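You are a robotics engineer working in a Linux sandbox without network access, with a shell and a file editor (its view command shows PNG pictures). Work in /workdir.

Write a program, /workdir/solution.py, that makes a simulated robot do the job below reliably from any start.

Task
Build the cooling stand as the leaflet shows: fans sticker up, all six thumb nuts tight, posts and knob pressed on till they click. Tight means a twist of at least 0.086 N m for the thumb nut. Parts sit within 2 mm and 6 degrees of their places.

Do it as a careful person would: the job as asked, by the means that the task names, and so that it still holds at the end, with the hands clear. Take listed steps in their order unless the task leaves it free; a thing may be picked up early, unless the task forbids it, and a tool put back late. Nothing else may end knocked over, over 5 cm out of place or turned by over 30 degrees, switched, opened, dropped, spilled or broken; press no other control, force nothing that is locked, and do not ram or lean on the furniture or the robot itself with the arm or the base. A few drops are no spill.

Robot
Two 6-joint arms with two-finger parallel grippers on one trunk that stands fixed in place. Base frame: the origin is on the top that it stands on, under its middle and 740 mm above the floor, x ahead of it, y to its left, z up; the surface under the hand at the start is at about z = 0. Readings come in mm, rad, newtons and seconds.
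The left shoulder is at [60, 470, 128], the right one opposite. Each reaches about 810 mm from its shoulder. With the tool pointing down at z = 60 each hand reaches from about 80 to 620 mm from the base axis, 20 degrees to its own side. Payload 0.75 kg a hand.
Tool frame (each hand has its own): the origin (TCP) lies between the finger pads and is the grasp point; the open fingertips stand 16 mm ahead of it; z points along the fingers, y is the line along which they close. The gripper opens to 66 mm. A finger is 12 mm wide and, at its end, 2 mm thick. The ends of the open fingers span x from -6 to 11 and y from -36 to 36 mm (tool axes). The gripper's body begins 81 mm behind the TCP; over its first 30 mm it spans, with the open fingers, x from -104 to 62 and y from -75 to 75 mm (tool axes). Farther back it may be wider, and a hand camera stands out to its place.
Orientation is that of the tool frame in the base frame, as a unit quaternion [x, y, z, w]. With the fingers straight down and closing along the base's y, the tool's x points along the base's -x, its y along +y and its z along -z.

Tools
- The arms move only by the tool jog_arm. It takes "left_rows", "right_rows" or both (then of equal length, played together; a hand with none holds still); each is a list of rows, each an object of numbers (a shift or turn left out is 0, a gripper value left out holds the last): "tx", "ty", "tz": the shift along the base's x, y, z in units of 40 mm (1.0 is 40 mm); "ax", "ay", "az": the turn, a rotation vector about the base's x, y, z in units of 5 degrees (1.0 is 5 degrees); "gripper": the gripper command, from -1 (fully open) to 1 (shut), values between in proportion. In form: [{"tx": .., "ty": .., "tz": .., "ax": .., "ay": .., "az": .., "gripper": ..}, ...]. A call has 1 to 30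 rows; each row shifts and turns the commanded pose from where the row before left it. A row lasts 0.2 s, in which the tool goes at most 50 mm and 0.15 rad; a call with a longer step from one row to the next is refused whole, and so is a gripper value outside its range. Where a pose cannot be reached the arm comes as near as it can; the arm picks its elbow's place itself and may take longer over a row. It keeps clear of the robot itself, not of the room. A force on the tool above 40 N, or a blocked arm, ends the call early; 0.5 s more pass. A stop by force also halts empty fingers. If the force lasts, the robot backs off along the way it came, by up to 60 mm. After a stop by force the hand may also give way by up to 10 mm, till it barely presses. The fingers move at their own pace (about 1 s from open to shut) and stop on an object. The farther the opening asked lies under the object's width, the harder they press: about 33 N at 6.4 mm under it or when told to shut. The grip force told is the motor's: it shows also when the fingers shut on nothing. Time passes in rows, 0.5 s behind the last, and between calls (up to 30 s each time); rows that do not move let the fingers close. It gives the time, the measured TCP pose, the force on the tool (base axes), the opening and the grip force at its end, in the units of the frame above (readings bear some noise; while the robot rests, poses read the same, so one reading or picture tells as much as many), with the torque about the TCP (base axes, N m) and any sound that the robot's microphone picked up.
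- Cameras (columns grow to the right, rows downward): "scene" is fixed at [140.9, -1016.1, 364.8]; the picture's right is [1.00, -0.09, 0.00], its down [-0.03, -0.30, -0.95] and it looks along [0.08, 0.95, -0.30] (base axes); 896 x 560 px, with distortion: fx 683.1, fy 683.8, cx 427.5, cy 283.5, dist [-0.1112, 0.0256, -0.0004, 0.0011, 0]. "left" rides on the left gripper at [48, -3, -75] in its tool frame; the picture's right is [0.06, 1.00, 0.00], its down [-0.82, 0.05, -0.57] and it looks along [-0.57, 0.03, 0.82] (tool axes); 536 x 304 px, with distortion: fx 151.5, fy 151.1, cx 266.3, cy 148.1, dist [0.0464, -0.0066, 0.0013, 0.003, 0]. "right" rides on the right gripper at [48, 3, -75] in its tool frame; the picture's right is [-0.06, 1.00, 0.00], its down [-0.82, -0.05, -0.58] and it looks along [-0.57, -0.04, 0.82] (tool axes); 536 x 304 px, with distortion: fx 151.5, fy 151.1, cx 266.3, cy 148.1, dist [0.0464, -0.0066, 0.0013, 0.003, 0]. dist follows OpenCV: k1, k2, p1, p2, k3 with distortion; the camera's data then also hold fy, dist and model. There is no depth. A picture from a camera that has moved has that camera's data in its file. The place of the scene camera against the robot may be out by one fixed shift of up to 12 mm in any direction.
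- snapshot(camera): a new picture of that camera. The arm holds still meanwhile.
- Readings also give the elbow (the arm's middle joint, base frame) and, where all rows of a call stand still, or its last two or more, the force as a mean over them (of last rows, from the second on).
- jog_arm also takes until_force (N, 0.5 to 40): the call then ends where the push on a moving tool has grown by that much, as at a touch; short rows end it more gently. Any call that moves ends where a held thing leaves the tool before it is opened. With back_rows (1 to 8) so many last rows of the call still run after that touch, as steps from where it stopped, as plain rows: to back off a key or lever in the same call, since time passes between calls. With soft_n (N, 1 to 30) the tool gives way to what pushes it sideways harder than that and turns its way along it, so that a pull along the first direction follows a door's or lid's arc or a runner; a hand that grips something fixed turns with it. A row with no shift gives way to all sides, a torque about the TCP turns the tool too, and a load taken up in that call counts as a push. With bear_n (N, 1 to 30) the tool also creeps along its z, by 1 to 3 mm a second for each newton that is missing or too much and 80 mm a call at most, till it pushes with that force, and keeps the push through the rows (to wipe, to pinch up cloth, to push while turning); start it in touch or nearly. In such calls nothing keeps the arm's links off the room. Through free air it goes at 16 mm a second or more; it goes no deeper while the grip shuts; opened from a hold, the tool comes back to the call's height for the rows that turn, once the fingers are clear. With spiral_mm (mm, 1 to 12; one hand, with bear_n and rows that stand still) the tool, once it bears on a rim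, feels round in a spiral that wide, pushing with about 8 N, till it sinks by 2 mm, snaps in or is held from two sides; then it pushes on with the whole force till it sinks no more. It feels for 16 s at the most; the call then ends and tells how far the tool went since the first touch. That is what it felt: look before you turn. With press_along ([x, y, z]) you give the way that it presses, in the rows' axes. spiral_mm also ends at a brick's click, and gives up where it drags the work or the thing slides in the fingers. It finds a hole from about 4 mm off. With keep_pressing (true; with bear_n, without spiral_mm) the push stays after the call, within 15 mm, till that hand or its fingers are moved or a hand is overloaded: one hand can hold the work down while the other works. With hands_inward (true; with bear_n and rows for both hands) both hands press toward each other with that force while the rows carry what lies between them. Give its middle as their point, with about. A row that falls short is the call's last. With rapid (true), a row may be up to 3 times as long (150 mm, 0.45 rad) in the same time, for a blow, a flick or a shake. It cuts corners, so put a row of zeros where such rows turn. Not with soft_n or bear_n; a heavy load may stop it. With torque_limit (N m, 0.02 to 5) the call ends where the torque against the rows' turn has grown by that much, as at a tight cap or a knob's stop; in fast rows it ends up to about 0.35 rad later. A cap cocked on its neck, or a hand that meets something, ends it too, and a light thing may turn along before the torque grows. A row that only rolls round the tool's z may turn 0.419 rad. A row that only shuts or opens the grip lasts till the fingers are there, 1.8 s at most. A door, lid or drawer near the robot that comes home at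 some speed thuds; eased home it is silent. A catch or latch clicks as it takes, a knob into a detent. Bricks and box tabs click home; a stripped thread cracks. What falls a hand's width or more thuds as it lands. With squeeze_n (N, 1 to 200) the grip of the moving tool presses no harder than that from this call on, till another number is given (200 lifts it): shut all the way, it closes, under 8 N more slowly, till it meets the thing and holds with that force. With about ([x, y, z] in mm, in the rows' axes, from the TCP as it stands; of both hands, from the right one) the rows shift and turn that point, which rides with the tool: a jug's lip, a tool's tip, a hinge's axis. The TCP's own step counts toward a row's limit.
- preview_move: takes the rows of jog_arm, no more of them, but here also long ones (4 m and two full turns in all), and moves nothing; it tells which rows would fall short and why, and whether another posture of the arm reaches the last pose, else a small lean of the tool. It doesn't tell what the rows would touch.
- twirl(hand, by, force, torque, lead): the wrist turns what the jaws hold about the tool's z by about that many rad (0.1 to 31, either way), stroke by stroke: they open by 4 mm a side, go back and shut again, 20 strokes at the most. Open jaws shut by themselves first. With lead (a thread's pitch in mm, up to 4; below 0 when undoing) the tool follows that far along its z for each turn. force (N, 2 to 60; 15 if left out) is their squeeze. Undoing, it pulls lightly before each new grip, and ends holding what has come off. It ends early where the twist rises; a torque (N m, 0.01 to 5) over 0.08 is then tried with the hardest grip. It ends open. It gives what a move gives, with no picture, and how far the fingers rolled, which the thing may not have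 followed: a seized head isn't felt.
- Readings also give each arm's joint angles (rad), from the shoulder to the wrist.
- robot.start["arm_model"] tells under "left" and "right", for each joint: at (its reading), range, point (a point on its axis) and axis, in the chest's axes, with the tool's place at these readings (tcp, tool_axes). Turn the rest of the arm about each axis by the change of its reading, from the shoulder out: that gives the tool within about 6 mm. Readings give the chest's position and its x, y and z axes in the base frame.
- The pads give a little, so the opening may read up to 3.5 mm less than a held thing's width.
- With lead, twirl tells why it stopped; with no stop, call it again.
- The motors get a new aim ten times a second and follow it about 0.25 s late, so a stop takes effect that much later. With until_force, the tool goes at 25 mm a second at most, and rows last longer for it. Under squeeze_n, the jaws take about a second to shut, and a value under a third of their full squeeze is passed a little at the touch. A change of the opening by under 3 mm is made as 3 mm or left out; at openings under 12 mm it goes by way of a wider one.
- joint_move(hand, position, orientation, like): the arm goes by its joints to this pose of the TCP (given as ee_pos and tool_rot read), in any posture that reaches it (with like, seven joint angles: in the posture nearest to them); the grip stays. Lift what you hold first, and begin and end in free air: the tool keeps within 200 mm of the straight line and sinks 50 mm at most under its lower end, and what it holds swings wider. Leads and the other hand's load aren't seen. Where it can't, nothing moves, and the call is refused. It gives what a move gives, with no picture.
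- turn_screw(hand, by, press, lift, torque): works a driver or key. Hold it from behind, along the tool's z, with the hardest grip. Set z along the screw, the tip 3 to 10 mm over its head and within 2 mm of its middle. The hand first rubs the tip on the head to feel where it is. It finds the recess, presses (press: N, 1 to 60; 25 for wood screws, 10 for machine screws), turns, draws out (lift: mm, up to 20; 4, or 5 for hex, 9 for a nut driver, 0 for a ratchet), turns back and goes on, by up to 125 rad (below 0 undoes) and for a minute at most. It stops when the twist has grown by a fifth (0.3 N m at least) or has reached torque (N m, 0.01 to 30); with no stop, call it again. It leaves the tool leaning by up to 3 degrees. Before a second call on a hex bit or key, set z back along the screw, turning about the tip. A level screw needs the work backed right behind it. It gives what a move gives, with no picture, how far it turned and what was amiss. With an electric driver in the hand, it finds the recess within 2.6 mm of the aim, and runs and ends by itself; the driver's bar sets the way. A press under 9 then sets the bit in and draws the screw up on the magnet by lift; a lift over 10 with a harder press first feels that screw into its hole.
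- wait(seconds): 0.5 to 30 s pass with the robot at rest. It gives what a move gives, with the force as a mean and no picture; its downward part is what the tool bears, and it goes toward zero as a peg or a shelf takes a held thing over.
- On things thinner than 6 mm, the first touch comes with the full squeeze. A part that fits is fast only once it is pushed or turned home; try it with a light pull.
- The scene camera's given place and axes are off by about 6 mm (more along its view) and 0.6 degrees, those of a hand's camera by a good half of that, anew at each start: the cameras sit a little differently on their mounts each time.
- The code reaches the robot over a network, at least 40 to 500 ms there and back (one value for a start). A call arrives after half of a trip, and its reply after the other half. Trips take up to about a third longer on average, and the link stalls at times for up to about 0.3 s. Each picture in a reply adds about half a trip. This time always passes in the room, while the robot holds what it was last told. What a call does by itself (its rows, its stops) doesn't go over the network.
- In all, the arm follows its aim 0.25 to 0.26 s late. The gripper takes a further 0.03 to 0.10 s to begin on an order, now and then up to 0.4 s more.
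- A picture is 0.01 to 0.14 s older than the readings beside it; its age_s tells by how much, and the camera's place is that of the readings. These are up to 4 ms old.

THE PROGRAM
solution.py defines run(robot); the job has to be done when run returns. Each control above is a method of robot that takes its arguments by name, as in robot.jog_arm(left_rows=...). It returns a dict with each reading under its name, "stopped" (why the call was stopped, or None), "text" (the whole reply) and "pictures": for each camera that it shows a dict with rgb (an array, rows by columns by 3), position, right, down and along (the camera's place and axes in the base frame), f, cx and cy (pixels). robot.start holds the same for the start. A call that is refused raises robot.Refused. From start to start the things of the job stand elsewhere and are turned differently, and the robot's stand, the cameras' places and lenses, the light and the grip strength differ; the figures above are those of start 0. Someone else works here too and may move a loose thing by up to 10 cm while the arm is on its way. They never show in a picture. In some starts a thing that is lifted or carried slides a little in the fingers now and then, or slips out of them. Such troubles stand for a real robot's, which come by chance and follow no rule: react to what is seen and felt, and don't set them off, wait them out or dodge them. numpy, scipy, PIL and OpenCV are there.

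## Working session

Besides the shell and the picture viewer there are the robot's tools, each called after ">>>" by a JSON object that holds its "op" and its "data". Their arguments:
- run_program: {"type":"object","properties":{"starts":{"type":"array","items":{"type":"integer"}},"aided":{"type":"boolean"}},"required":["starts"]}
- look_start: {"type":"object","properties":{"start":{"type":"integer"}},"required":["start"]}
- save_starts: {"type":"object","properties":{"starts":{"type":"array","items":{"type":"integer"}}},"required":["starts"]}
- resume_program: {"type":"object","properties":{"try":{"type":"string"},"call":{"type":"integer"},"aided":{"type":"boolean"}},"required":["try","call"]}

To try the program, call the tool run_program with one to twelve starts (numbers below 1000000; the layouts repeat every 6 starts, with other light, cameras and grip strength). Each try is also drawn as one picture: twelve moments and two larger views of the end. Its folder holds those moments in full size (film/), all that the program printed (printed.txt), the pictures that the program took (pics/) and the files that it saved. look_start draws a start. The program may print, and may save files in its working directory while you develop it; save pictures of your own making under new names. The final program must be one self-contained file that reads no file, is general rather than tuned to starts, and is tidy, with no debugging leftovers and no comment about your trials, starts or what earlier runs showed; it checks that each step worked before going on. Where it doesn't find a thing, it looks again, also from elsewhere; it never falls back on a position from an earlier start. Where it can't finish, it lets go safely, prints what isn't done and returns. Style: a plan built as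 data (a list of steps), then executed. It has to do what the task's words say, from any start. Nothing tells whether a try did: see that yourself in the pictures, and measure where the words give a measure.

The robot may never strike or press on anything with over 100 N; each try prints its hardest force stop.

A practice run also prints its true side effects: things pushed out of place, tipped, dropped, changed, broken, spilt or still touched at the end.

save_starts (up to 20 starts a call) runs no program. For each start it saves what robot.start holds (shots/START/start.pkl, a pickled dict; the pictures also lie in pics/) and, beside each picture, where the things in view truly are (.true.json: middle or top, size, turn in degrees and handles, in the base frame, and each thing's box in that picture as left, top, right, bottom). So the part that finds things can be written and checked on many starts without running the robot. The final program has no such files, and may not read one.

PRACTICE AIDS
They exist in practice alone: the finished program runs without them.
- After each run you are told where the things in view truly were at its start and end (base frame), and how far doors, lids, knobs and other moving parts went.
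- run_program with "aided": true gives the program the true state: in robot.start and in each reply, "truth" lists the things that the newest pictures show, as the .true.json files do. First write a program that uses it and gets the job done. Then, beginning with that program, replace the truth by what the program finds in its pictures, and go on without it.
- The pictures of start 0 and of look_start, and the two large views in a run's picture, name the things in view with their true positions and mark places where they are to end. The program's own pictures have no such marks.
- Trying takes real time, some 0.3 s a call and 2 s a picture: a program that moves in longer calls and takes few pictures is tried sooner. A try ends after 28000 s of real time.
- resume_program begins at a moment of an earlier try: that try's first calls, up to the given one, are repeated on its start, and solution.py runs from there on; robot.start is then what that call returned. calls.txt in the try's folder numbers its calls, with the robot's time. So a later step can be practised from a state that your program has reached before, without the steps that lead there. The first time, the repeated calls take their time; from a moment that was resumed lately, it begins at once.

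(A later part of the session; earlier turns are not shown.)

```bash
cd /workdir/dev; cat src/60_builder.py
```

```text
# ---------------------------------------------------------------------------- the plan

@dataclass(frozen=True, eq=False)
class Step:
    name: str
    actions: tuple  # the builder's methods that carry it out and check it
    kind: Kind = None
    seat: np.ndarray = None  # where the middle of the part's top face ends, in the base's frame
    pin: float = 0.0  # the height of the stud or peg that it goes over
    play: float = 0.0  # how far it slides down that pin


def make_plan():
    plan = [Step("parking the arms", ("withdraw",)), Step("finding the base", ("find_base",)),
            Step("finding the parts", ("survey",))]
    top = 0.0
    for kind in (FILTER, FAN, GUARD):
        plan += [Step(f"{kind.name} {number}", ("put_on", "check"), kind, station + (top + kind.height) * UP,
                      STUD_HEIGHT, STUD_HEIGHT - top) for number, station in enumerate(STATIONS, 1)]
        top += kind.height
    for kind, fasten, places, floor, pin, play in ((NUT, "screw_down", STUDS, top, STUD_HEIGHT, 4),
                                                   (POST, "press_home", PEGS, 0, PEG_HEIGHT, 8.5),
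                                                   (KNOB, "press_home", [SHAFT], 0, PEG_HEIGHT, 8.5)):
        plan += [Step(f"{kind.name} {number}", ("put_on", fasten, "check"), kind,
                      place + (floor + kind.height) * UP, pin, play) for number, place in enumerate(places, 1)]
    return plan + [Step("taking the hands away", ("withdraw",))]


# Views of the base: the point on it (x, y), the camera's distance, its yaw, pitch and roll in degrees.
CALIBRATION_VIEWS = [
    (0, 10, 250, 0, -8, 0), (0, 10, 230, 35, 0, 8), (40, 10, 200, 60, -10, -10), (-60, 10, 190, 20, 18, 0),
    (-70, 10, 190, -25, 0, 18), (0, 10, 200, -55, -5, 0), (70, 10, 190, -25, 15, -15),
    (80, 10, 180, 15, -22, -5), (0, 10, 175, 0, 5, 22), (-20, 10, 175, 10, -25, 0),
    (0, 10, 175, 0, 20, -15), (0, 10, 260, 10, 10, 0)]
ENOUGH_VIEWS = 7
# The points of the table from which it is searched for parts.
SURVEY_POINTS = [(260, -480), (410, -480), (420, -350), (300, -380), (190, -330), (150, -200), (410, -210),
                 (410, -80), (280, -60), (150, -70), (210, 70), (370, 60)]
PAD_MIDDLE = 1.5  # along the tool's x
NUT_TWIST = 0.13  # N m, well over the least that counts as tight
WIND = 2.7  # the wrist turns a nut from this far one way to this far the other way


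def viewing(target, distance, yaw, pitch=0.0, roll=0.0):
    """The tool pose whose camera has the target in the part of its picture clear of the fingers."""
    pose = pointing_down((0, 0, 0), yaw, pitch, roll)
    return frame(target - apply(pose, (48 - 0.26 * distance, 0, -75 + 0.966 * distance)), pose[:3, :3])


def holding(kind, pitch=0.0, shift=0.0):
    """The tool's pose in a part's frame when it holds the part, shift off its middle along x."""
    axes = pointing_down((0, 0, 0), 0, pitch)[:3, :3]
    depth = kind.grip_depth - 5 * abs(np.sin(pitch))
    return frame((shift, 0, -0.6 * depth) - axes @ (PAD_MIDDLE, 0, TIP - 0.4 * depth), axes)


class PinSearch:
    """Where a pin may lie against the place where it was seen, given where it was not felt."""

    def __init__(self):
        span = np.arange(-4, 4.1, 0.25)
        self.places = plane_grid(span, span, 0)
        distance = norm(self.places, axis=-1)
        self.belief = np.exp(-0.5 * (distance / 0.6) ** 2) + 0.08 * np.exp(-0.5 * (distance / 1.6) ** 2)

    def best(self):
        return self.places.reshape(-1, 3)[cv2.GaussianBlur(self.belief, (0, 0), 2.4).argmax()]

    def missed(self, offset):
        self.belief *= 1 - 0.85 * np.exp(-(norm(self.places[..., :2] - offset[:2], axis=-1) / 0.9) ** 4)


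# ---------------------------------------------------------------------------- the builder

class Builder:
    def __init__(self, robot):
        self.left, self.right = Arm(robot, "left"), Arm(robot, "right")
        self.bench = Bench([self.left.shoulder, self.right.shoulder])
        self.middle = 0.0  # where the right fingers meet, along the tool's y
        self.surveys = 0
        self.fumbled = None  # the held part, if it has once failed to go on
        self.lost = None  # a part that has gone astray, where it was last
        self.missed = []  # tool poses at which taking a part went wrong

    # ------------------------------------------------------------ looking

    def park(self, arm):
        rest = pointing_down((330, 0.88 * arm.shoulder[1], 270))
        if arm.tool[2, 3] > 170:
            arm.bend_elbow(arm.solve(rest))
        arm.travel(rest, 150)

    def look_at(self, arm, target, distance, yaw, pitch=0.0, roll=0.0):
        """A picture of a point, from as nearly that way as the arm can reach; None if it cannot."""
        view = viewing(target, distance, yaw, pitch, roll)
        back = frame(target, rotation(heading(arm.bearing(target) - np.pi / 2) * 5 * DEG)) @ frame(-target)
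        for _ in range(10):
            if self.bench.gaps(apply(view, hand_points(FULL_OPENING))).min() > 12 and arm.allowed(view, 120):
                arm.travel(view, 120, None if arm.held else FULL_OPENING)
                return arm.look()
            view = back @ view
        return None

    def find_base(self, _step):
        arm = self.right
        for place in ((260, -220), (260, -350), (260, -100)):
            arm.travel(viewing(np.r_[place, PLATE_Z], 300, 0, -8 * DEG), 150)
            picture = arm.look()
            fit = search_base(picture)
            if fit.support > 0.7:
                arm.calibration.add(arm.q, picture, fit)
                self.bench.base = arm.calibration.update(level(*fit.pose[:2, 3], PLATE_Z, yaw_of(fit.pose)),
                                                         (100, 100, 1))
                return self.calibrate(arm)
        raise Failed("the base is not in sight")

    def calibrate(self, arm):
        bench, calibration, whites = self.bench, arm.calibration, []
        base_spread = (100, 100, 1) if arm is self.right else (0.1, 0.1, 0.0005)
        for x, y, distance, yaw, pitch, roll in CALIBRATION_VIEWS:
            target = apply(bench.base, (x, y, 0))
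            target -= max(norm((target - arm.shoulder)[:2]) - 620, 0) * heading(arm.bearing(target))
            facing = yaw_of(bench.base) + np.pi / 2 if arm is self.right else arm.bearing(target)
            picture = self.look_at(arm, target, distance, facing + yaw * DEG, pitch * DEG, roll * DEG)
            if picture is None:
                continue
            picture = bench.without_built(picture, bench.base)
            fit = fit_edges([(picture, picture.gray)], base_edges, bench.base, [15, 15, 15, 0.08, 0.08, 0.08],
                            (7, 5, 3, 2, 1.5))
            if fit.support < 0.7:
                fit = search_base(picture)
            if fit.support > 0.7:
                calibration.add(arm.q, picture, fit)
                bench.base = calibration.update(bench.base, base_spread)
                pixels = picture.project(apply(fit.pose, plane_grid(np.arange(-40, 41, 20), [-25], 0)))
                whites += list(sample(picture.rgb, pixels)[0][picture.shows(pixels)])
        if len(calibration.views) < ENOUGH_VIEWS:
            raise Failed(f"the {arm.side} camera does not see the base well enough")
        arm.white = arm.white * np.median(whites / np.mean(whites, 1)[:, None], 0)

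    def survey(self, _step=None):
        """Looks the table over for loose parts, each time from other places."""
        arm = self.right
        turn, distance = ((0, 240), (35, 215), (-35, 270))[self.surveys % 3]
        self.surveys += 1
        for place in SURVEY_POINTS:
            picture = self.look_at(arm, np.r_[place, 0.0], distance, arm.bearing(place) + turn * DEG)
            if picture is not None:
                self.bench.note(picture, place, 220)

    def locate_base(self, picture, least_support=0.45):
        """The base's pose as this picture shows it; where little of it shows, mostly as last seen."""
        bench = self.bench
        for spread in (3, 0.3):
            fit = bench.fit_base(picture, bench.base, spread, (5, 3, 2, 1.5))
            if fit.matched > 18:
                break
        note('   base', round(fit.support, 2), round(fit.matched), show(fit.pose))
        if fit.support < least_support:
            raise Failed("the base is not where it was")
        bench.base = level(*fit.pose[:2, 3], PLATE_Z, yaw_of(fit.pose))
        return fit.pose

    def find_base_again(self):
        """Looks at the whole base, which may have been moved with all that is built on it."""
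        bench, known = self.bench, self.bench.base
        for distance, turn in ((260, 0), (300, 40), (300, -40)):
            picture = self.look_at(self.right, known[:3, 3], distance, yaw_of(known) + np.pi / 2 + turn * DEG)
            if picture is None:
                continue
            guesses = [known] + guess_base(picture, yaw_of(known) + np.arange(-60, 61, 6) * DEG)
            fit = max((bench.fit_base(picture, guess, 15, (9, 7, 5, 3, 2, 1.5)) for guess in guesses),
                      key=lambda fit: fit.matched)
            note('   base again', round(fit.support, 2), round(fit.matched), show(fit.pose))
            if fit.support > 0.7 and fit.matched > 35:
                bench.base = level(*fit.pose[:2, 3], PLATE_Z, yaw_of(fit.pose))
                return
        raise Failed("the base is not in sight")

    def seek(self, kind, place):
        """Looks round a place for a part that has fallen; tells whether one was found."""
        arm, bench = self.right, self.bench
        views = [self.look_at(arm, np.r_[place, 20], 200, arm.bearing(place) + turn * DEG, pitch * DEG)
                 for turn, pitch in ((0, 0), (70, -10), (-70, -10))]
        found = list(filter(bench.could_be_new, find_fallen(list(filter(None, views)), kind, place, bench.base)))
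        note('   sought', arm.robot.n, [(round(part.support, 2), show(part.pose)) for part in sorted(found, key=lambda part: -part.support)][:3])
        if found:
            part = max(found, key=lambda part: part.support)
            bench.loose = [other for other in bench.loose if not other.overlaps(part)] + [part]
        return bool(found)

    def find_part(self, kind):
        """The loose part of a kind that is best taken next: a fallen one first, as it may be in the way."""
        def choices():
            return [part for part in self.bench.loose if part.kind is kind]

        def cost(part):
            return next(self.grips(self.right, part), [100])[0] - 10 * part.support - 1000 * part.fallen

        if self.lost and (self.lost.kind is not kind or self.seek(kind, self.lost.place)):
            self.lost = None
        if not choices():
            self.survey()
        for place in [self.bench.base[:2, 3]] + SURVEY_POINTS:
            if choices():
                return min(choices(), key=cost)
            self.seek(kind, np.array(place))
        raise Failed(f"no {kind.name} is in sight")

    # ------------------------------------------------------------ taking parts

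    def grips(self, arm, part):
        """The ways to take a part that the arm can reach, as (cost, turn, grip), the best first."""
        kind, bearing, ways = part.kind, arm.bearing(part.place), []
        hand = hand_points(kind.opening, kind.width)
        turns = np.arange(0, 360, 180 if kind is GUARD and not part.fallen else 90 if kind.square else 15) * DEG
        if not kind.square:
            turns += bearing - yaw_of(part.pose)
        pitches = (0, -8, 8, -15, 15, -22, 22, -30) + (30, -38, 38) * part.fallen
        shifts = (0, -12, 12) + (-19, 19) * part.fallen if kind.square else [0]
        for turn, pitch, shift in itertools.product(turns, pitches, shifts):
            grip = holding(kind, pitch * DEG, shift)
            tool = part.pose @ level(0, 0, 0, turn) @ grip
            spin = abs(wrapped(yaw_of(tool) + np.pi - bearing))
            if spin < 155 * DEG:
                points = apply(tool, hand)
                tight = crowding(self.bench.gaps(points, part)) + 20 * max(-points[:, 2].min(), 0)
                tried = sum(norm((tool - other)[:3, 3]) < 8 and abs(tool[:3, 1] @ other[:3, 1]) > 0.9
                            for other in self.missed)
                reach = norm((apply(tool, (0, 0, -40)) - arm.shoulder)[:2])
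                cramped = max(135 + 40 * min(1.6 * np.sin(spin), 1) - reach, 0)  # by the arm's own body
                lean = np.arccos(min(-tool[2, 2], 1))
                cost = tight + 30 * tried + cramped + spin + 9 * lean + 0.15 * abs(pitch) + 0.7 * abs(shift)
                ways.append((cost, turn, grip, tool))
        for cost, turn, grip, tool in sorted(ways, key=lambda way: way[0]):
            if arm.solve(raised(tool, TRAVEL_Z + 40 - tool[2, 3] / 2)) is not None and arm.solve(tool) is not None:
                yield cost, turn, grip

    def choose_grip(self, arm, part):
        """Turns the part's frame to the best way to take it, and returns the tool's pose in that frame."""
        ways = list(itertools.islice(self.grips(arm, part), 40))
        for margin, (_, turn, grip) in itertools.product((6, 2), ways):
            pose, inward = part.pose @ level(0, 0, 0, turn), frame(-margin * heading(arm.bearing(part.place)))
            if arm.allowed(inward @ pose @ grip, part.kind.travel_height):
                part.pose = pose
                return grip
        self.bench.loose.remove(part)
        raise Failed(f"no way to take the {part.kind.name}")

    def hover(self, arm, part, goal):
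        near = norm((goal - arm.tool)[:2, 3]) < 30
        arm.travel(goal, 0 if near else part.kind.travel_height, part.kind.opening)
        if not self.bench.see_again(arm.look(), part):
            raise Failed(f"the {part.kind.name} is not where it was")

    def pick(self, arm, part):
        kind = part.kind

        def over(height):
            return raised(part.pose @ grip, height)

        grip = self.choose_grip(arm, part)
        self.hover(arm, part, over(kind.grip_depth + max(TRAVEL_Z - part.pose[2, 3], 45)))
        grip = self.choose_grip(arm, part)
        self.hover(arm, part, over(kind.grip_depth + 25))
        self.bench.loose.remove(part)
        self.lost = part
        self.missed.append(over(0))
        arm.move(over(kind.grip_depth + 8))
        arm.settle(over(kind.grip_depth + 4), tolerance=0.8, tries=3, free=not part.fallen)
        arm.move(over(0), step=8, free=False)
        arm.settle(over(0), tolerance=0.8, free=not part.fallen)
        if not kind.fills(arm.grip(0)):
            raise Failed(f"the fingers did not close on the {kind.name}")
        seen = inverse(arm.tool) @ part.pose
        arm.held = Sighting(kind, pointing_down((seen[0, 3], self.middle if arm is self.right else 0, seen[2, 3]),
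                                                0, np.arctan2(seen[0, 2], -seen[2, 2])))
        note('   took', arm.robot.n, show(inverse(seen) @ arm.held.pose))
        self.lost, self.missed = None, []
        arm.rise(25)

    def put_down(self, arm):
        """Sets the held part on a free spot of the table, where the right arm can take it well."""
        bench, kind = self.bench, arm.held.kind
        spots = []
        for x, y in itertools.product(np.arange(100, 420, 15.0), np.arange(-520, 120, 15.0)):
            reaches = [norm((x, y) - each.shoulder[:2]) for each in (arm, self.right)]
            rim = np.array([x, y, 0]) + (kind.width / 2 + 12) * heading(np.arange(12) * np.pi / 6)
            spots.append((0.15 * sum(max(0, reach - 545, 220 - reach) for reach in reaches)
                          + 0.01 * norm((x, y) - arm.tool[:2, 3]) + max(0, 20 - bench.gaps(rim).min()), x, y))
        for _, x, y in sorted(spots)[:100]:
            pose = level(x, y, kind.height, arm.bearing((x, y)))
            tool = pose @ inverse(arm.held.pose)
            if bench.gaps(apply(tool, hand_points(kind.opening))).min() > 3 and arm.allowed(tool, kind.travel_height):
                arm.travel(raised(tool, 15), kind.travel_height)
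                arm.settle(raised(tool, 6), tolerance=1, tries=2)
                arm.move(raised(tool, -1), step=4, free=False)
                self.release(arm)
                bench.loose.append(Sighting(kind, pose, 0.5, 300.0))
                return bench.loose[-1]
        raise Failed(f"no room to lay the {kind.name} down")

    def relay(self, part):
        """The left arm brings a part within reach of the right one."""
        self.park(self.right)
        if len(self.left.calibration.views) < ENOUGH_VIEWS:
            self.calibrate(self.left)
        self.pick(self.left, part)
        part = self.put_down(self.left)
        self.park(self.left)
        return part

    def release(self, arm):
        kind, arm.held = arm.held.kind, None
        arm.grip(kind.opening)
        arm.rise(kind.grip_depth + 12)

    def fetch(self, part):
        """The right arm takes a part; one at the end of its reach by way of the left, if that does it better."""
        right, left = (next(self.grips(arm, part), [np.inf])[0] for arm in (self.right, self.left))
        if left + 3 < right and (right == np.inf or norm(part.place - self.right.shoulder[:2]) > 570):
            part = self.relay(part)
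        self.pick(self.right, part)
        held = self.right.held.pose
        if part.fallen and (abs(held[0, 3]) > 9 or abs(held[0, 2]) > np.sin(20 * DEG)):  # too awkward to work with
            self.pick(self.right, self.put_down(self.right))

    # ------------------------------------------------------------ putting parts on

    def best_turn(self, step, held):
        """The part's turn against the base that leaves the hand most room at its seat."""
        arm, bench, kind = self.right, self.bench, step.kind
        ahead = arm.bearing(bench.seat(step)[:3, 3]) - yaw_of(bench.base)

        def cost(turn):
            tool = bench.base @ level(*step.seat, turn) @ inverse(held)
            tight = 0 if kind.square else crowding(bench.gaps(apply(tool, hand_points(kind.opening))))
            return (tight + 0.05 * abs(wrapped(turn - ahead)) / DEG
                    + 100 * (arm.solve(raised(tool, 60)) is None))

        return min(np.arange(0, 360, 90 if kind.square else 10) * DEG, key=cost)

    def measure_held(self, picture):
        """Finds how the part sits in the right fingers."""
        arm = self.right
        held, pose = arm.held, arm.tool @ arm.held.pose
        if held.kind.square:
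            fit = fit_part([picture], held.kind, pose, (3, 1, 2, 0.01, 0.1, 0.02), (4.5, 3.3, 2, 1.3, 0))
        else:
            fit = fit_outline(picture, held.kind, pose, (3, 0.3, 0.05, 0.003, 0.05 if held.kind is POST else 0.003))
        note('   held', arm.robot.n, round(fit.support, 2), round(fit.matched), show(inverse(pose) @ fit.pose),
             (inverse(arm.tool) @ fit.pose)[:3, 3])
        if fit.support < 0.3:
            raise Failed(f"the {held.kind.name} is not seen in the fingers")
        held.pose = inverse(arm.tool) @ fit.pose
        if held.kind.square:
            self.middle = held.pose[1, 3]

    def line_up(self, step):
        """Brings the held part over its pin; returns the tool's pose at which the two touch."""
        arm, bench, kind = self.right, self.bench, step.kind
        touching = level(*step.seat[:2], step.pin + kind.height, self.best_turn(step, arm.held.pose))
        if not kind.square:
            backdrop = np.array([np.clip(step.seat[0], -100, 100), -30, 44 + kind.height])
            showing = frame(backdrop - 22 * touching[:3, 0], touching[:3, :3])
            arm.travel(bench.base @ showing @ inverse(arm.held.pose), kind.travel_height)
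            self.measure_held(arm.look())
        arm.travel(raised(bench.base @ touching @ inverse(arm.held.pose), 10), kind.travel_height)
        picture = arm.look()
        if kind.square:
            self.measure_held(picture)
        picture.hide(kind.corners(arm.tool @ arm.held.pose))
        return self.locate_base(picture) @ touching @ inverse(arm.held.pose)

    def feel_in(self, step, touching):
        """Sets the part down lightly, where its pin most likely is, till it sinks over the pin."""
        arm, search = self.right, PinSearch()
        underside = apply(arm.held.pose, -step.kind.height * UP)
        top, enough = touching[2, 3], min(0.6 * step.play, 4)
        for _ in range(12):
            goal = frame(search.best() + (top - touching[2, 3]) * UP) @ touching
            arm.settle(arm.calibration.tool(arm.swing(arm.solve(goal), 3)), underside)
            arm.follow([arm.swing(arm.q, top - depth - arm.tool[2, 3]) for depth in (0, 3)], free=False)
            height = np.inf
            while top - enough < arm.tool[2, 3] < height - 0.6:
                height = arm.tool[2, 3]
                arm.follow([arm.swing(arm.q, -3)], free=False)
            note('   tap', arm.robot.n, search.best()[:2], apply(arm.tool, underside) - apply(touching, underside))
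            if arm.tool[2, 3] <= top - enough:
                return top
            search.missed(apply(arm.tool, underside) - apply(touching, underside))
            top = max(top, arm.tool[2, 3])
            arm.follow([arm.swing(arm.q, top + 3 - arm.tool[2, 3])], free=False)
        raise Failed(f"the {step.kind.name} does not go over its pin")

    def put_on(self, step):
        arm, bench, kind = self.right, self.bench, step.kind
        if step in bench.built:
            return
        arm.sounds = ""
        if arm.held is None:
            part = self.find_part(kind)
            offset = apply(inverse(bench.seat(step)), part.pose[:3, 3])
            if norm(offset[:2]) < 3 and offset[2] < (3 if kind.square else 6.5):
                bench.loose.remove(part)
                bench.built.append(step)
                return
            self.fetch(part)
        touching = self.line_up(step)
        top = self.feel_in(step, touching)
        bottom = top - step.play + max(kind.grip_depth - kind.height, 0)
        arm.press(frame(arm.tool[:3, 3], touching[:3, :3]), bottom, 8 if kind.square else 0)
        note('   short', arm.robot.n, arm.tool[2, 3] - bottom)
        if kind.square and arm.tool[2, 3] > bottom + 4:
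            raise Failed(f"the {kind.name} jams on the studs")
        bench.built.append(step)
        self.release(arm)

    def take_nut(self, step, offset, afresh):
        """Grips the nut on its stud with the wrist wound back, offset along the pads."""
        arm = self.right

        def wound():
            top = self.bench.seat(step)[:3, 3] + UP
            return level(*top, arm.bearing(top) + WIND) @ holding(NUT) @ frame((PAD_MIDDLE - offset, 0, 0))

        if afresh or arm.adrift:
            arm.travel(raised(wound(), 22), wound()[2, 3] + 22, NUT.width + 10)
            self.locate_base(arm.look(), 0)
            arm.move(raised(wound(), 4), step=8)
        else:
            arm.follow([arm.swing(arm.q, 3)], free=False)
            arm.roll(-WIND - arm.q[5])
        arm.settle(wound(), tolerance=0.8, tries=3)
        if not NUT.fills(arm.grip(0)):
            raise Failed("the fingers did not close on the nut")
        arm.follow([arm.swing(arm.q, -1.5)], free=False)

    def screw_down(self, step):
        """Turns the nut down in long strokes, and once it bears, slowly till it is tight."""
        arm, bears, tight = self.right, False, NUT_TWIST
        for stroke in range(20):
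            self.take_nut(step, 2.0 if bears else 0.5, stroke % 4 == 0)
            note('   wound', round(arm.q[5], 2), apply(inverse(arm.tool), self.bench.seat(step)[:3, 3]))
            if bears:
                stopped = arm.roll(0.6, 0.05, torque_limit=tight)
            else:
                stopped = arm.roll(WIND - arm.q[5], 0.2, torque_limit=0.045)
            note('   stroke', arm.robot.n, bears, round(arm.q[5], 2), apply(inverse(arm.tool), self.bench.seat(step)[:3, 3]), arm.opening, stopped, arm.sounds)
            arm.grip(NUT.width + 10)
            if bears and "torque" in str(stopped):
                arm.rise(20)
                return
            tight = max(tight - 0.015 * bears, 0.1)
            bears = bool(stopped) and not bears
        raise Failed("the nut does not come tight")

    def press_home(self, step):
        """Presses on the part's top with the shut fingertips till it snaps home."""
        arm = self.right
        if "snap" in arm.sounds:
            return
        top = self.bench.seat(step)[:3, 3]
        tool = pointing_down(top, arm.bearing(top)) @ frame((-2.5, 0, -TIP))
        arm.travel(raised(tool, 12), tool[2, 3] + 12, 0)
        arm.grip(0)
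        arm.settle(raised(tool, 5), tolerance=0.8)
        arm.press(tool, tool[2, 3] - 4, 32)
        note('   pressed', arm.robot.n, arm.tool[:3, 3] - tool[:3, 3], arm.sounds)
        arm.rise(15)
        if "snap" not in arm.sounds:
            raise Failed(f"the {step.kind.name} did not click")

    def check(self, step):
        """Makes sure in a picture that the part sits at its place."""
        arm, bench, kind = self.right, self.bench, step.kind
        top = bench.seat(step)[:3, 3]
        picture = self.look_at(arm, top, 140, arm.bearing(top))
        if picture is None:
            raise Failed(f"the {kind.name}'s place cannot be looked at")
        seat = self.locate_base(picture) @ frame(step.seat)
        fit = fit_part([picture], kind, seat, (0.4, 0.4, 3, 0.03, 0.03, 0.02), (4, 3, 2, 0))
        note('   check', arm.robot.n, round(fit.support, 2), round(fit.matched), show(inverse(seat) @ fit.pose))
        high = fit.pose[2, 3] > seat[2, 3] + 4
        if fit.support < (0.6 if kind.square else 0.3) or high and kind.square:
            bench.built.remove(step)
            self.lost = Sighting(kind, seat)
            raise Failed(f"the {kind.name} is not at its place")
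        if high:
            raise Failed(f"the {kind.name} stands too high")

    # ------------------------------------------------------------ when something goes wrong

    def lift_clear(self):
        """Notes what has left the fingers, and lifts the hands over all that is on the table."""
        for arm in (self.left, self.right):
            if arm.held and not arm.held.kind.fills(arm.opening):
                self.lost, arm.held = Sighting(arm.held.kind, arm.tool @ arm.held.pose), None
            if arm.tool[2, 3] < TRAVEL_Z + TIP:
                if not arm.held:
                    arm.grip(min(arm.opening + 12, FULL_OPENING))
                arm.rise(TRAVEL_Z + TIP + 10 - arm.tool[2, 3])

    def recover(self):
        """Gets ready to try a step again; a part that twice would not go on is gripped afresh."""
        self.lift_clear()
        if self.left.held:
            self.put_down(self.left)
        if self.left.tool[1, 3] < 300:
            self.park(self.left)
        if len(self.right.calibration.views) >= ENOUGH_VIEWS:
            self.find_base_again()
        if self.right.held and self.right.held is self.fumbled and self.right.held.kind is not GUARD:
            self.put_down(self.right)
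        self.fumbled = self.right.held

    def withdraw(self, _step=None):
        """Lays down whatever is held and takes both hands away."""
        self.lift_clear()
        for arm in (self.left, self.right):
            if arm.held:
                self.put_down(arm)
            self.park(arm)
```

```bash
cd /workdir/dev; cat src/10_geometry.py src/20_picture.py src/30_base.py src/70_run.py
```

```text
"""Builds the cooling stand: filters, fans, guards, thumb nuts, posts and the knob.

Each arm first calibrates itself on the stand's base, seen by its hand camera.  Every part is
then found and measured on the table, measured again in the fingers, brought over its stud or
peg as seen in one picture with the base, and checked once it is on.
Lengths are in mm and angles in rad.  The world frame is level, with the table at z = 0.
"""
import copy
import itertools
from dataclasses import dataclass

import cv2
import numpy as np
from scipy.spatial.transform import Rotation

# ---------------------------------------------------------------------------- geometry

UP = np.array([0.0, 0.0, 1.0])
DEG = np.pi / 180
norm = np.linalg.norm


def rotation(vector):
    return cv2.Rodrigues(np.asarray(vector, float))[0]


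def rotation_vector(matrix):
    return Rotation.from_matrix(matrix).as_rotvec()


def frame(position=(0, 0, 0), axes=None):
    pose = np.eye(4)
    pose[:3, 3] = position
    if axes is not None:
        pose[:3, :3] = axes
    return pose


def level(x, y, z, yaw=0.0):
    return frame((x, y, z), rotation(UP * yaw))


def yaw_of(pose):
    return np.arctan2(pose[1, 0], pose[0, 0])


def inverse(pose):
    return frame(-pose[:3, :3].T @ pose[:3, 3], pose[:3, :3].T)


def apply(pose, points):
    return np.asarray(points, float) @ pose[:3, :3].T + pose[:3, 3]


def twist(vector):
    return frame(vector[:3], rotation(vector[3:]))


def untwist(pose):
    return np.r_[pose[:3, 3], rotation_vector(pose[:3, :3])]


def raised(pose, height):
    return frame(UP * height) @ pose


def pointing_down(position, yaw=0.0, pitch=0.0, roll=0.0):
    """A tool pose whose camera faces along yaw; pitch swings the fingers that way."""
    axes = rotation(UP * yaw) @ rotation((0, -pitch, 0)) @ rotation((roll, 0, 0))
    return frame(position, axes @ np.diag([-1.0, 1.0, -1.0]))


def wrapped(angle, period=2 * np.pi):
    return (angle + period / 2) % period - period / 2


def heading(angle):
    return np.stack([np.cos(angle), np.sin(angle), np.zeros_like(angle)], -1)


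class Failed(Exception):
    """An action did not work; the step may be tried again."""


# ---------------------------------------------------------------------------- pictures

# Corners of the finger and of its carriage on the +y side of the shut gripper (tool frame).
FINGER = [(8, 0, 16), (-3, 0, 16), (8, 3, 16), (-20, 0, -62), (17, 0, -58), (13, 19, -22),
          (17, 42, -50), (-8, 42, -50)]
CARRIAGE = [(13, 19, -22), (15, 55, -30), (19, 80, -44), (10, 120, -62), (-8, 0, -62)]


class Picture:
    """A hand camera's picture, with the camera's pose in the world and what hides its view."""

    def __init__(self, data, pose, white=(1, 1, 1)):
        self.rgb = np.asarray(data["rgb"], np.float32) / np.float32(white)
        self.gray = self.rgb.mean(2)
        self.focal = np.array([data["f"], data.get("fy", data["f"])])
        self.centre = np.array([data["cx"], data["cy"]])
        self.distortion = np.array(data.get("dist", np.zeros(5)), float)
        self.pose = pose
        self.clear = np.ones(self.gray.shape, np.uint8)

    def project(self, points):
        local = apply(inverse(self.pose), points)
        aside = norm(local[..., :2], axis=-1)
        depth = np.maximum(local[..., 2], aside / 2.35 + 1e-6)  # the lens model holds only this far out
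        x, y = local[..., 0] / depth, local[..., 1] / depth
        k1, k2, p1, p2, k3 = self.distortion
        r2 = x * x + y * y
        gain = 1 + r2 * (k1 + r2 * (k2 + r2 * k3))
        bent = np.stack([x * gain + 2 * p1 * x * y + p2 * (r2 + 2 * x * x),
                         y * gain + 2 * p2 * x * y + p1 * (r2 + 2 * y * y)], -1)
        beyond = depth / np.maximum(local[..., 2], depth / 20)
        return bent * beyond[..., None] * self.focal + self.centre

    def hide(self, corners, margin=3):
        """Marks the view of the convex body with these corners as blocked."""
        if apply(inverse(self.pose), corners)[:, 2].min() < 0:
            return
        hull = cv2.convexHull(np.round(self.project(corners)).astype(np.int32))
        cv2.fillConvexPoly(self.clear, hull, 0)
        cv2.polylines(self.clear, [hull], True, 0, 2 * margin + 1)

    def without(self, bodies, margin=2):
        """A copy of the picture in which these bodies are hidden."""
        picture = copy.copy(self)
        picture.clear = self.clear.copy()
        for corners in bodies:
            picture.hide(corners, margin)
        return picture

    def hide_fingers(self, tool, opening, margin):
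        for side, body in itertools.product((-1, 1), (FINGER, CARRIAGE)):
            self.hide(apply(tool, (np.array(body) + (0, opening / 2, 0)) * (1, side, 1)), margin)
        self.clear[-45:] = 0

    def shows(self, pixels):
        pixels = pixels.astype(np.float32).reshape(-1, 1, 2) if pixels.ndim < 3 else pixels
        inside = np.zeros_like(self.clear)
        inside[3:-3, 3:-3] = self.clear[3:-3, 3:-3]
        return np.squeeze(sample(inside, pixels, cv2.INTER_NEAREST)) > 0

    def top_view(self, image, grid):
        """The image at a grid of world points, and where the picture shows them."""
        pixels = self.project(grid)
        return sample(image, pixels, cv2.INTER_LINEAR), self.shows(pixels)


def sample(image, pixels, how=cv2.INTER_CUBIC):
    return cv2.remap(image, pixels.astype(np.float32), None, how)


def plane_grid(xs, ys, z):
    x, y = np.meshgrid(xs, ys)
    return np.stack([x, y, np.full(x.shape, float(z))], -1)


# An edge model has one row a point: place (3), tangent (3), the way to the darker side (3), weight.

def edges(points, darker, tangents=None, weight=1.0):
    darker = np.broadcast_to(darker, np.shape(points))
    tangents = np.cross(UP, darker) if tangents is None else np.broadcast_to(tangents, darker.shape)
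    return np.c_[points, tangents, darker, np.broadcast_to(weight, len(darker))]


def circle_edges(centre, radius, count, darker_outside, weight=1.0):
    out = heading((np.arange(count) + 0.5) * 2 * np.pi / count)
    return edges(centre + radius * out, out if darker_outside else -out, weight=weight)


def rounded_outline(half_x, half_y, radius, step):
    """Points and outward normals of a rectangle with round corners."""
    points, normals = [], []
    for quarter, (ahead, aside) in enumerate([(half_x, half_y), (half_y, half_x)] * 2):
        count = int(2 * (aside - radius) / step)
        along = ((np.arange(count) + 0.5) / count * 2 - 1) * (aside - radius)
        arc = heading(np.array([1, 3, 5]) * np.pi / 12)
        turn = rotation(UP * quarter * np.pi / 2).T
        points += [np.c_[np.full(count, ahead), along, np.zeros(count)] @ turn,
                   ((ahead - radius, aside - radius, 0) + radius * arc) @ turn]
        normals += [np.tile(turn[0], (count, 1)), arc @ turn]
    return np.vstack(points), np.vstack(normals)


def find_edges(image, pixels, normals, reach):
    """Along each normal, the offset and the strength of the best step from bright to dark."""
    steps = np.arange(-reach - 1, reach + 1.01, 0.25)
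    line = pixels[:, None] + steps[None, :, None] * normals[:, None]
    across = (normals[:, ::-1] * (-1, 1))[:, None]
    profile = sum(sample(image, line + k * across) for k in (-0.7, 0, 0.7)) / 3
    smooth = (profile[:, :-2] + profile[:, 1:-1] + profile[:, 2:]) / 3
    drop, steps = smooth[:, :-4] - smooth[:, 4:], steps[4:-4]
    before, middle, after = drop[:, :-2], drop[:, 1:-1], drop[:, 2:]
    score = np.where((middle >= before) & (middle > after), middle, 0)
    score *= np.exp(-0.5 * (steps / reach) ** 2)
    best = np.arange(len(pixels)), score.argmax(1)
    bend = np.minimum(before[best] - 2 * middle[best] + after[best], -1e-6)
    offset = steps[best[1]] + 0.125 * np.clip((before[best] - after[best]) / bend, -1, 1)
    return offset, np.where(score[best] > 0, middle[best], 0)


@dataclass
class Fit:
    pose: np.ndarray
    information: np.ndarray
    matched: float  # how many of the model's points lie on edges
    support: float  # their share of the points in view


class EdgeMatch:
    """The edges that an image has near those of a model at a pose."""

    def __init__(self, picture, image, model, pose, reach):
        rows = model(apply(inverse(pose), picture.pose[:3, 3]))
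        self.picture, self.points = picture, rows[:, :3]
        pixels = picture.project(apply(pose, self.points))
        along, darker = (picture.project(apply(pose, self.points + 0.1 * rows[:, k:k + 3])) - pixels
                         for k in (3, 6))
        self.normals = along[:, ::-1] * (1, -1) / (norm(along, axis=1)[:, None] + 1e-9)
        self.normals *= np.sign((self.normals * darker).sum(1))[:, None]
        offset, self.strength = find_edges(image, pixels, self.normals, reach)
        self.seen = picture.shows(pixels) * rows[:, 9]
        self.targets = pixels + offset[:, None] * self.normals

    def misses(self, pose):
        return ((self.targets - self.picture.project(apply(pose, self.points))) * self.normals).sum(1)


def fit_edges(views, model, pose, spread, reaches, contrast=6.0):
    """Moves a model from pose till its edges lie on those of the views, each a picture and an image of it.

    model gives the edges for a camera place in its own frame; spread is how far the pose may be
    out, along and about its own axes; reaches are the search widths in pixels, coarse to fine.
    """
    def misses(trial):
        return np.concatenate([match.misses(trial) for match in matches])

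    start, prior = pose, np.diag(np.asarray(spread, float) ** -2)
    for reach in reaches:
        matches = [EdgeMatch(picture, image, model, pose, reach) for picture, image in views]
        found = np.concatenate([match.seen * (match.strength > contrast) for match in matches])
        width = max(0.35, reach / 3)
        for _ in range(4):
            miss = misses(pose)
            slopes = np.stack([(miss - misses(pose @ twist(e))) / 1e-4 for e in np.eye(6) * 1e-4], 1)
            weights = found / (1 + (miss / width) ** 2) ** 2 / width ** 2
            information = slopes.T @ (slopes * weights[:, None])
            pull = slopes.T @ (weights * miss) - prior @ untwist(inverse(start) @ pose)
            pose = pose @ twist(np.linalg.solve(information + prior, pull))
    matched = (found * (np.abs(misses(pose)) < 0.7)).sum()
    return Fit(pose, information, matched, matched / max(sum(match.seen.sum() for match in matches), 1))


def correlation(view, shown, template, weights):
    """The weighted correlation of a template with the shown part of a view, at every place."""
    shown = shown.astype(np.float32)

    def total(image, kernel):
        return cv2.filter2D(image, -1, kernel.astype(np.float32), borderType=cv2.BORDER_CONSTANT)

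    view = (view - view.mean()) * shown
    cover = total(shown, weights) + 1e-3
    mean_view, mean_template = total(view, weights) / cover, total(shown, weights * template) / cover
    joint = total(view, weights * template) / cover - mean_view * mean_template
    view_spread = total(view * view, weights) / cover - mean_view ** 2
    template_spread = total(shown, weights * template ** 2) / cover - mean_template ** 2
    score = joint / np.sqrt(np.maximum(view_spread, 25) * np.maximum(template_spread, 0.02))
    return score * np.sqrt(np.clip(cover / weights.sum(), 0, 1))


# ---------------------------------------------------------------------------- the stand's base

# The base's frame lies in the middle of its top plate, x along it, y towards the fan stations.
PLATE_Z = 28.0
PLATE_HALF = (145.0, 70.0)
STATIONS = [np.array([x, 15.0, 0.0]) for x in (-75, 0, 75)]
VENT_RADIUS = 23.0
STUD_HEIGHT = 34.0
STUDS = [station + (side * 20, side * 20, 0) for station in STATIONS for side in (-1, 1)]
PEGS = [np.array([x, y, 0.0]) for y in (52, -52) for x in (-127, 127)]
SHAFT = np.array([0.0, -50.0, 0.0])
PEG_HEIGHT = 10.0
PLATE_OUTLINE = rounded_outline(*PLATE_HALF, 10, 6)
VENT_EDGES = [circle_edges(station, VENT_RADIUS, 36, False) for station in STATIONS]


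def base_edges(camera):
    """The vents, and the plate's rounded rim where the camera's sight lines graze it."""
    points, out = PLATE_OUTLINE
    fillet = 1.5
    axis = points - (fillet + 0.25) * out - fillet * UP
    beyond = ((axis - camera) * out).sum(1)
    grazed = (camera[2] * out + beyond[:, None] * UP) / np.hypot(beyond, camera[2])[:, None]
    rim = np.where(beyond[:, None] > 0, grazed, (out + UP) / np.sqrt(2))
    return np.vstack([edges(axis + fillet * rim, out, weight=np.where(beyond > 0, 1, 0.05))]
                     + VENT_EDGES)


def guess_base(picture, yaws):
    """The likeliest poses of the base, from anywhere in the picture and with one of these yaws."""
    step = 4.0
    centre = picture.pose[:3, 3]
    span = np.arange(-400, 401, step)
    grid = plane_grid(centre[0] + span, centre[1] + span, PLATE_Z)
    view, shown = picture.top_view(cv2.GaussianBlur(picture.gray, (0, 0), 0.8), grid)
    patch = plane_grid(*[np.arange(-180, 181, step)] * 2, 0)
    guesses = []
    for yaw in yaws:
        local = patch @ rotation(UP * yaw)
        outside = (np.abs(local[..., :2]) - PLATE_HALF).max(-1)
        vent = np.min([norm(local - station, axis=-1) for station in STATIONS], 0) < VENT_RADIUS
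        score = correlation(view, shown, (outside < 0) & ~vent, (outside < 16) * (1.0 + 2 * vent))
        best = np.unravel_index(score.argmax(), score.shape)
        guesses.append((score[best], level(*grid[best], yaw)))
    return [pose for _, pose in sorted(guesses, key=lambda guess: -guess[0])[:5]]


def search_base(picture):
    """The bare base's pose in the picture of a camera whose own pose is only roughly known."""
    fits = [fit_edges([(picture, picture.gray)], base_edges, pose, [30, 30, 30, 0.15, 0.15, 0.2],
                      (9, 7, 5, 4, 3, 2, 1.5)) for pose in guess_base(picture, np.arange(0, 360, 6) * DEG)]
    return max(fits, key=lambda fit: fit.matched)


# ---------------------------------------------------------------------------- carrying out the plan

ATTEMPTS = 10


def carry_out(builder, step):
    """Tries a step till it works, whatever goes wrong in it; tells whether it did."""
    for attempt in range(ATTEMPTS):
        try:
            if attempt:
                builder.recover()
            for action in step.actions:
                getattr(builder, action)(step)
            return True
        except Exception as trouble:
            print(f"{step.name}: {trouble}")
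    return False


def run(robot):
    builder, plan = Builder(robot), make_plan()
    for number, step in enumerate(plan):
        if not carry_out(builder, step):
            carry_out(builder, plan[-1])
            print("Not done:", ", ".join(undone.name for undone in plan[number:] if undone.kind) or step.name)
            return
    print("The cooling stand is built.")
```

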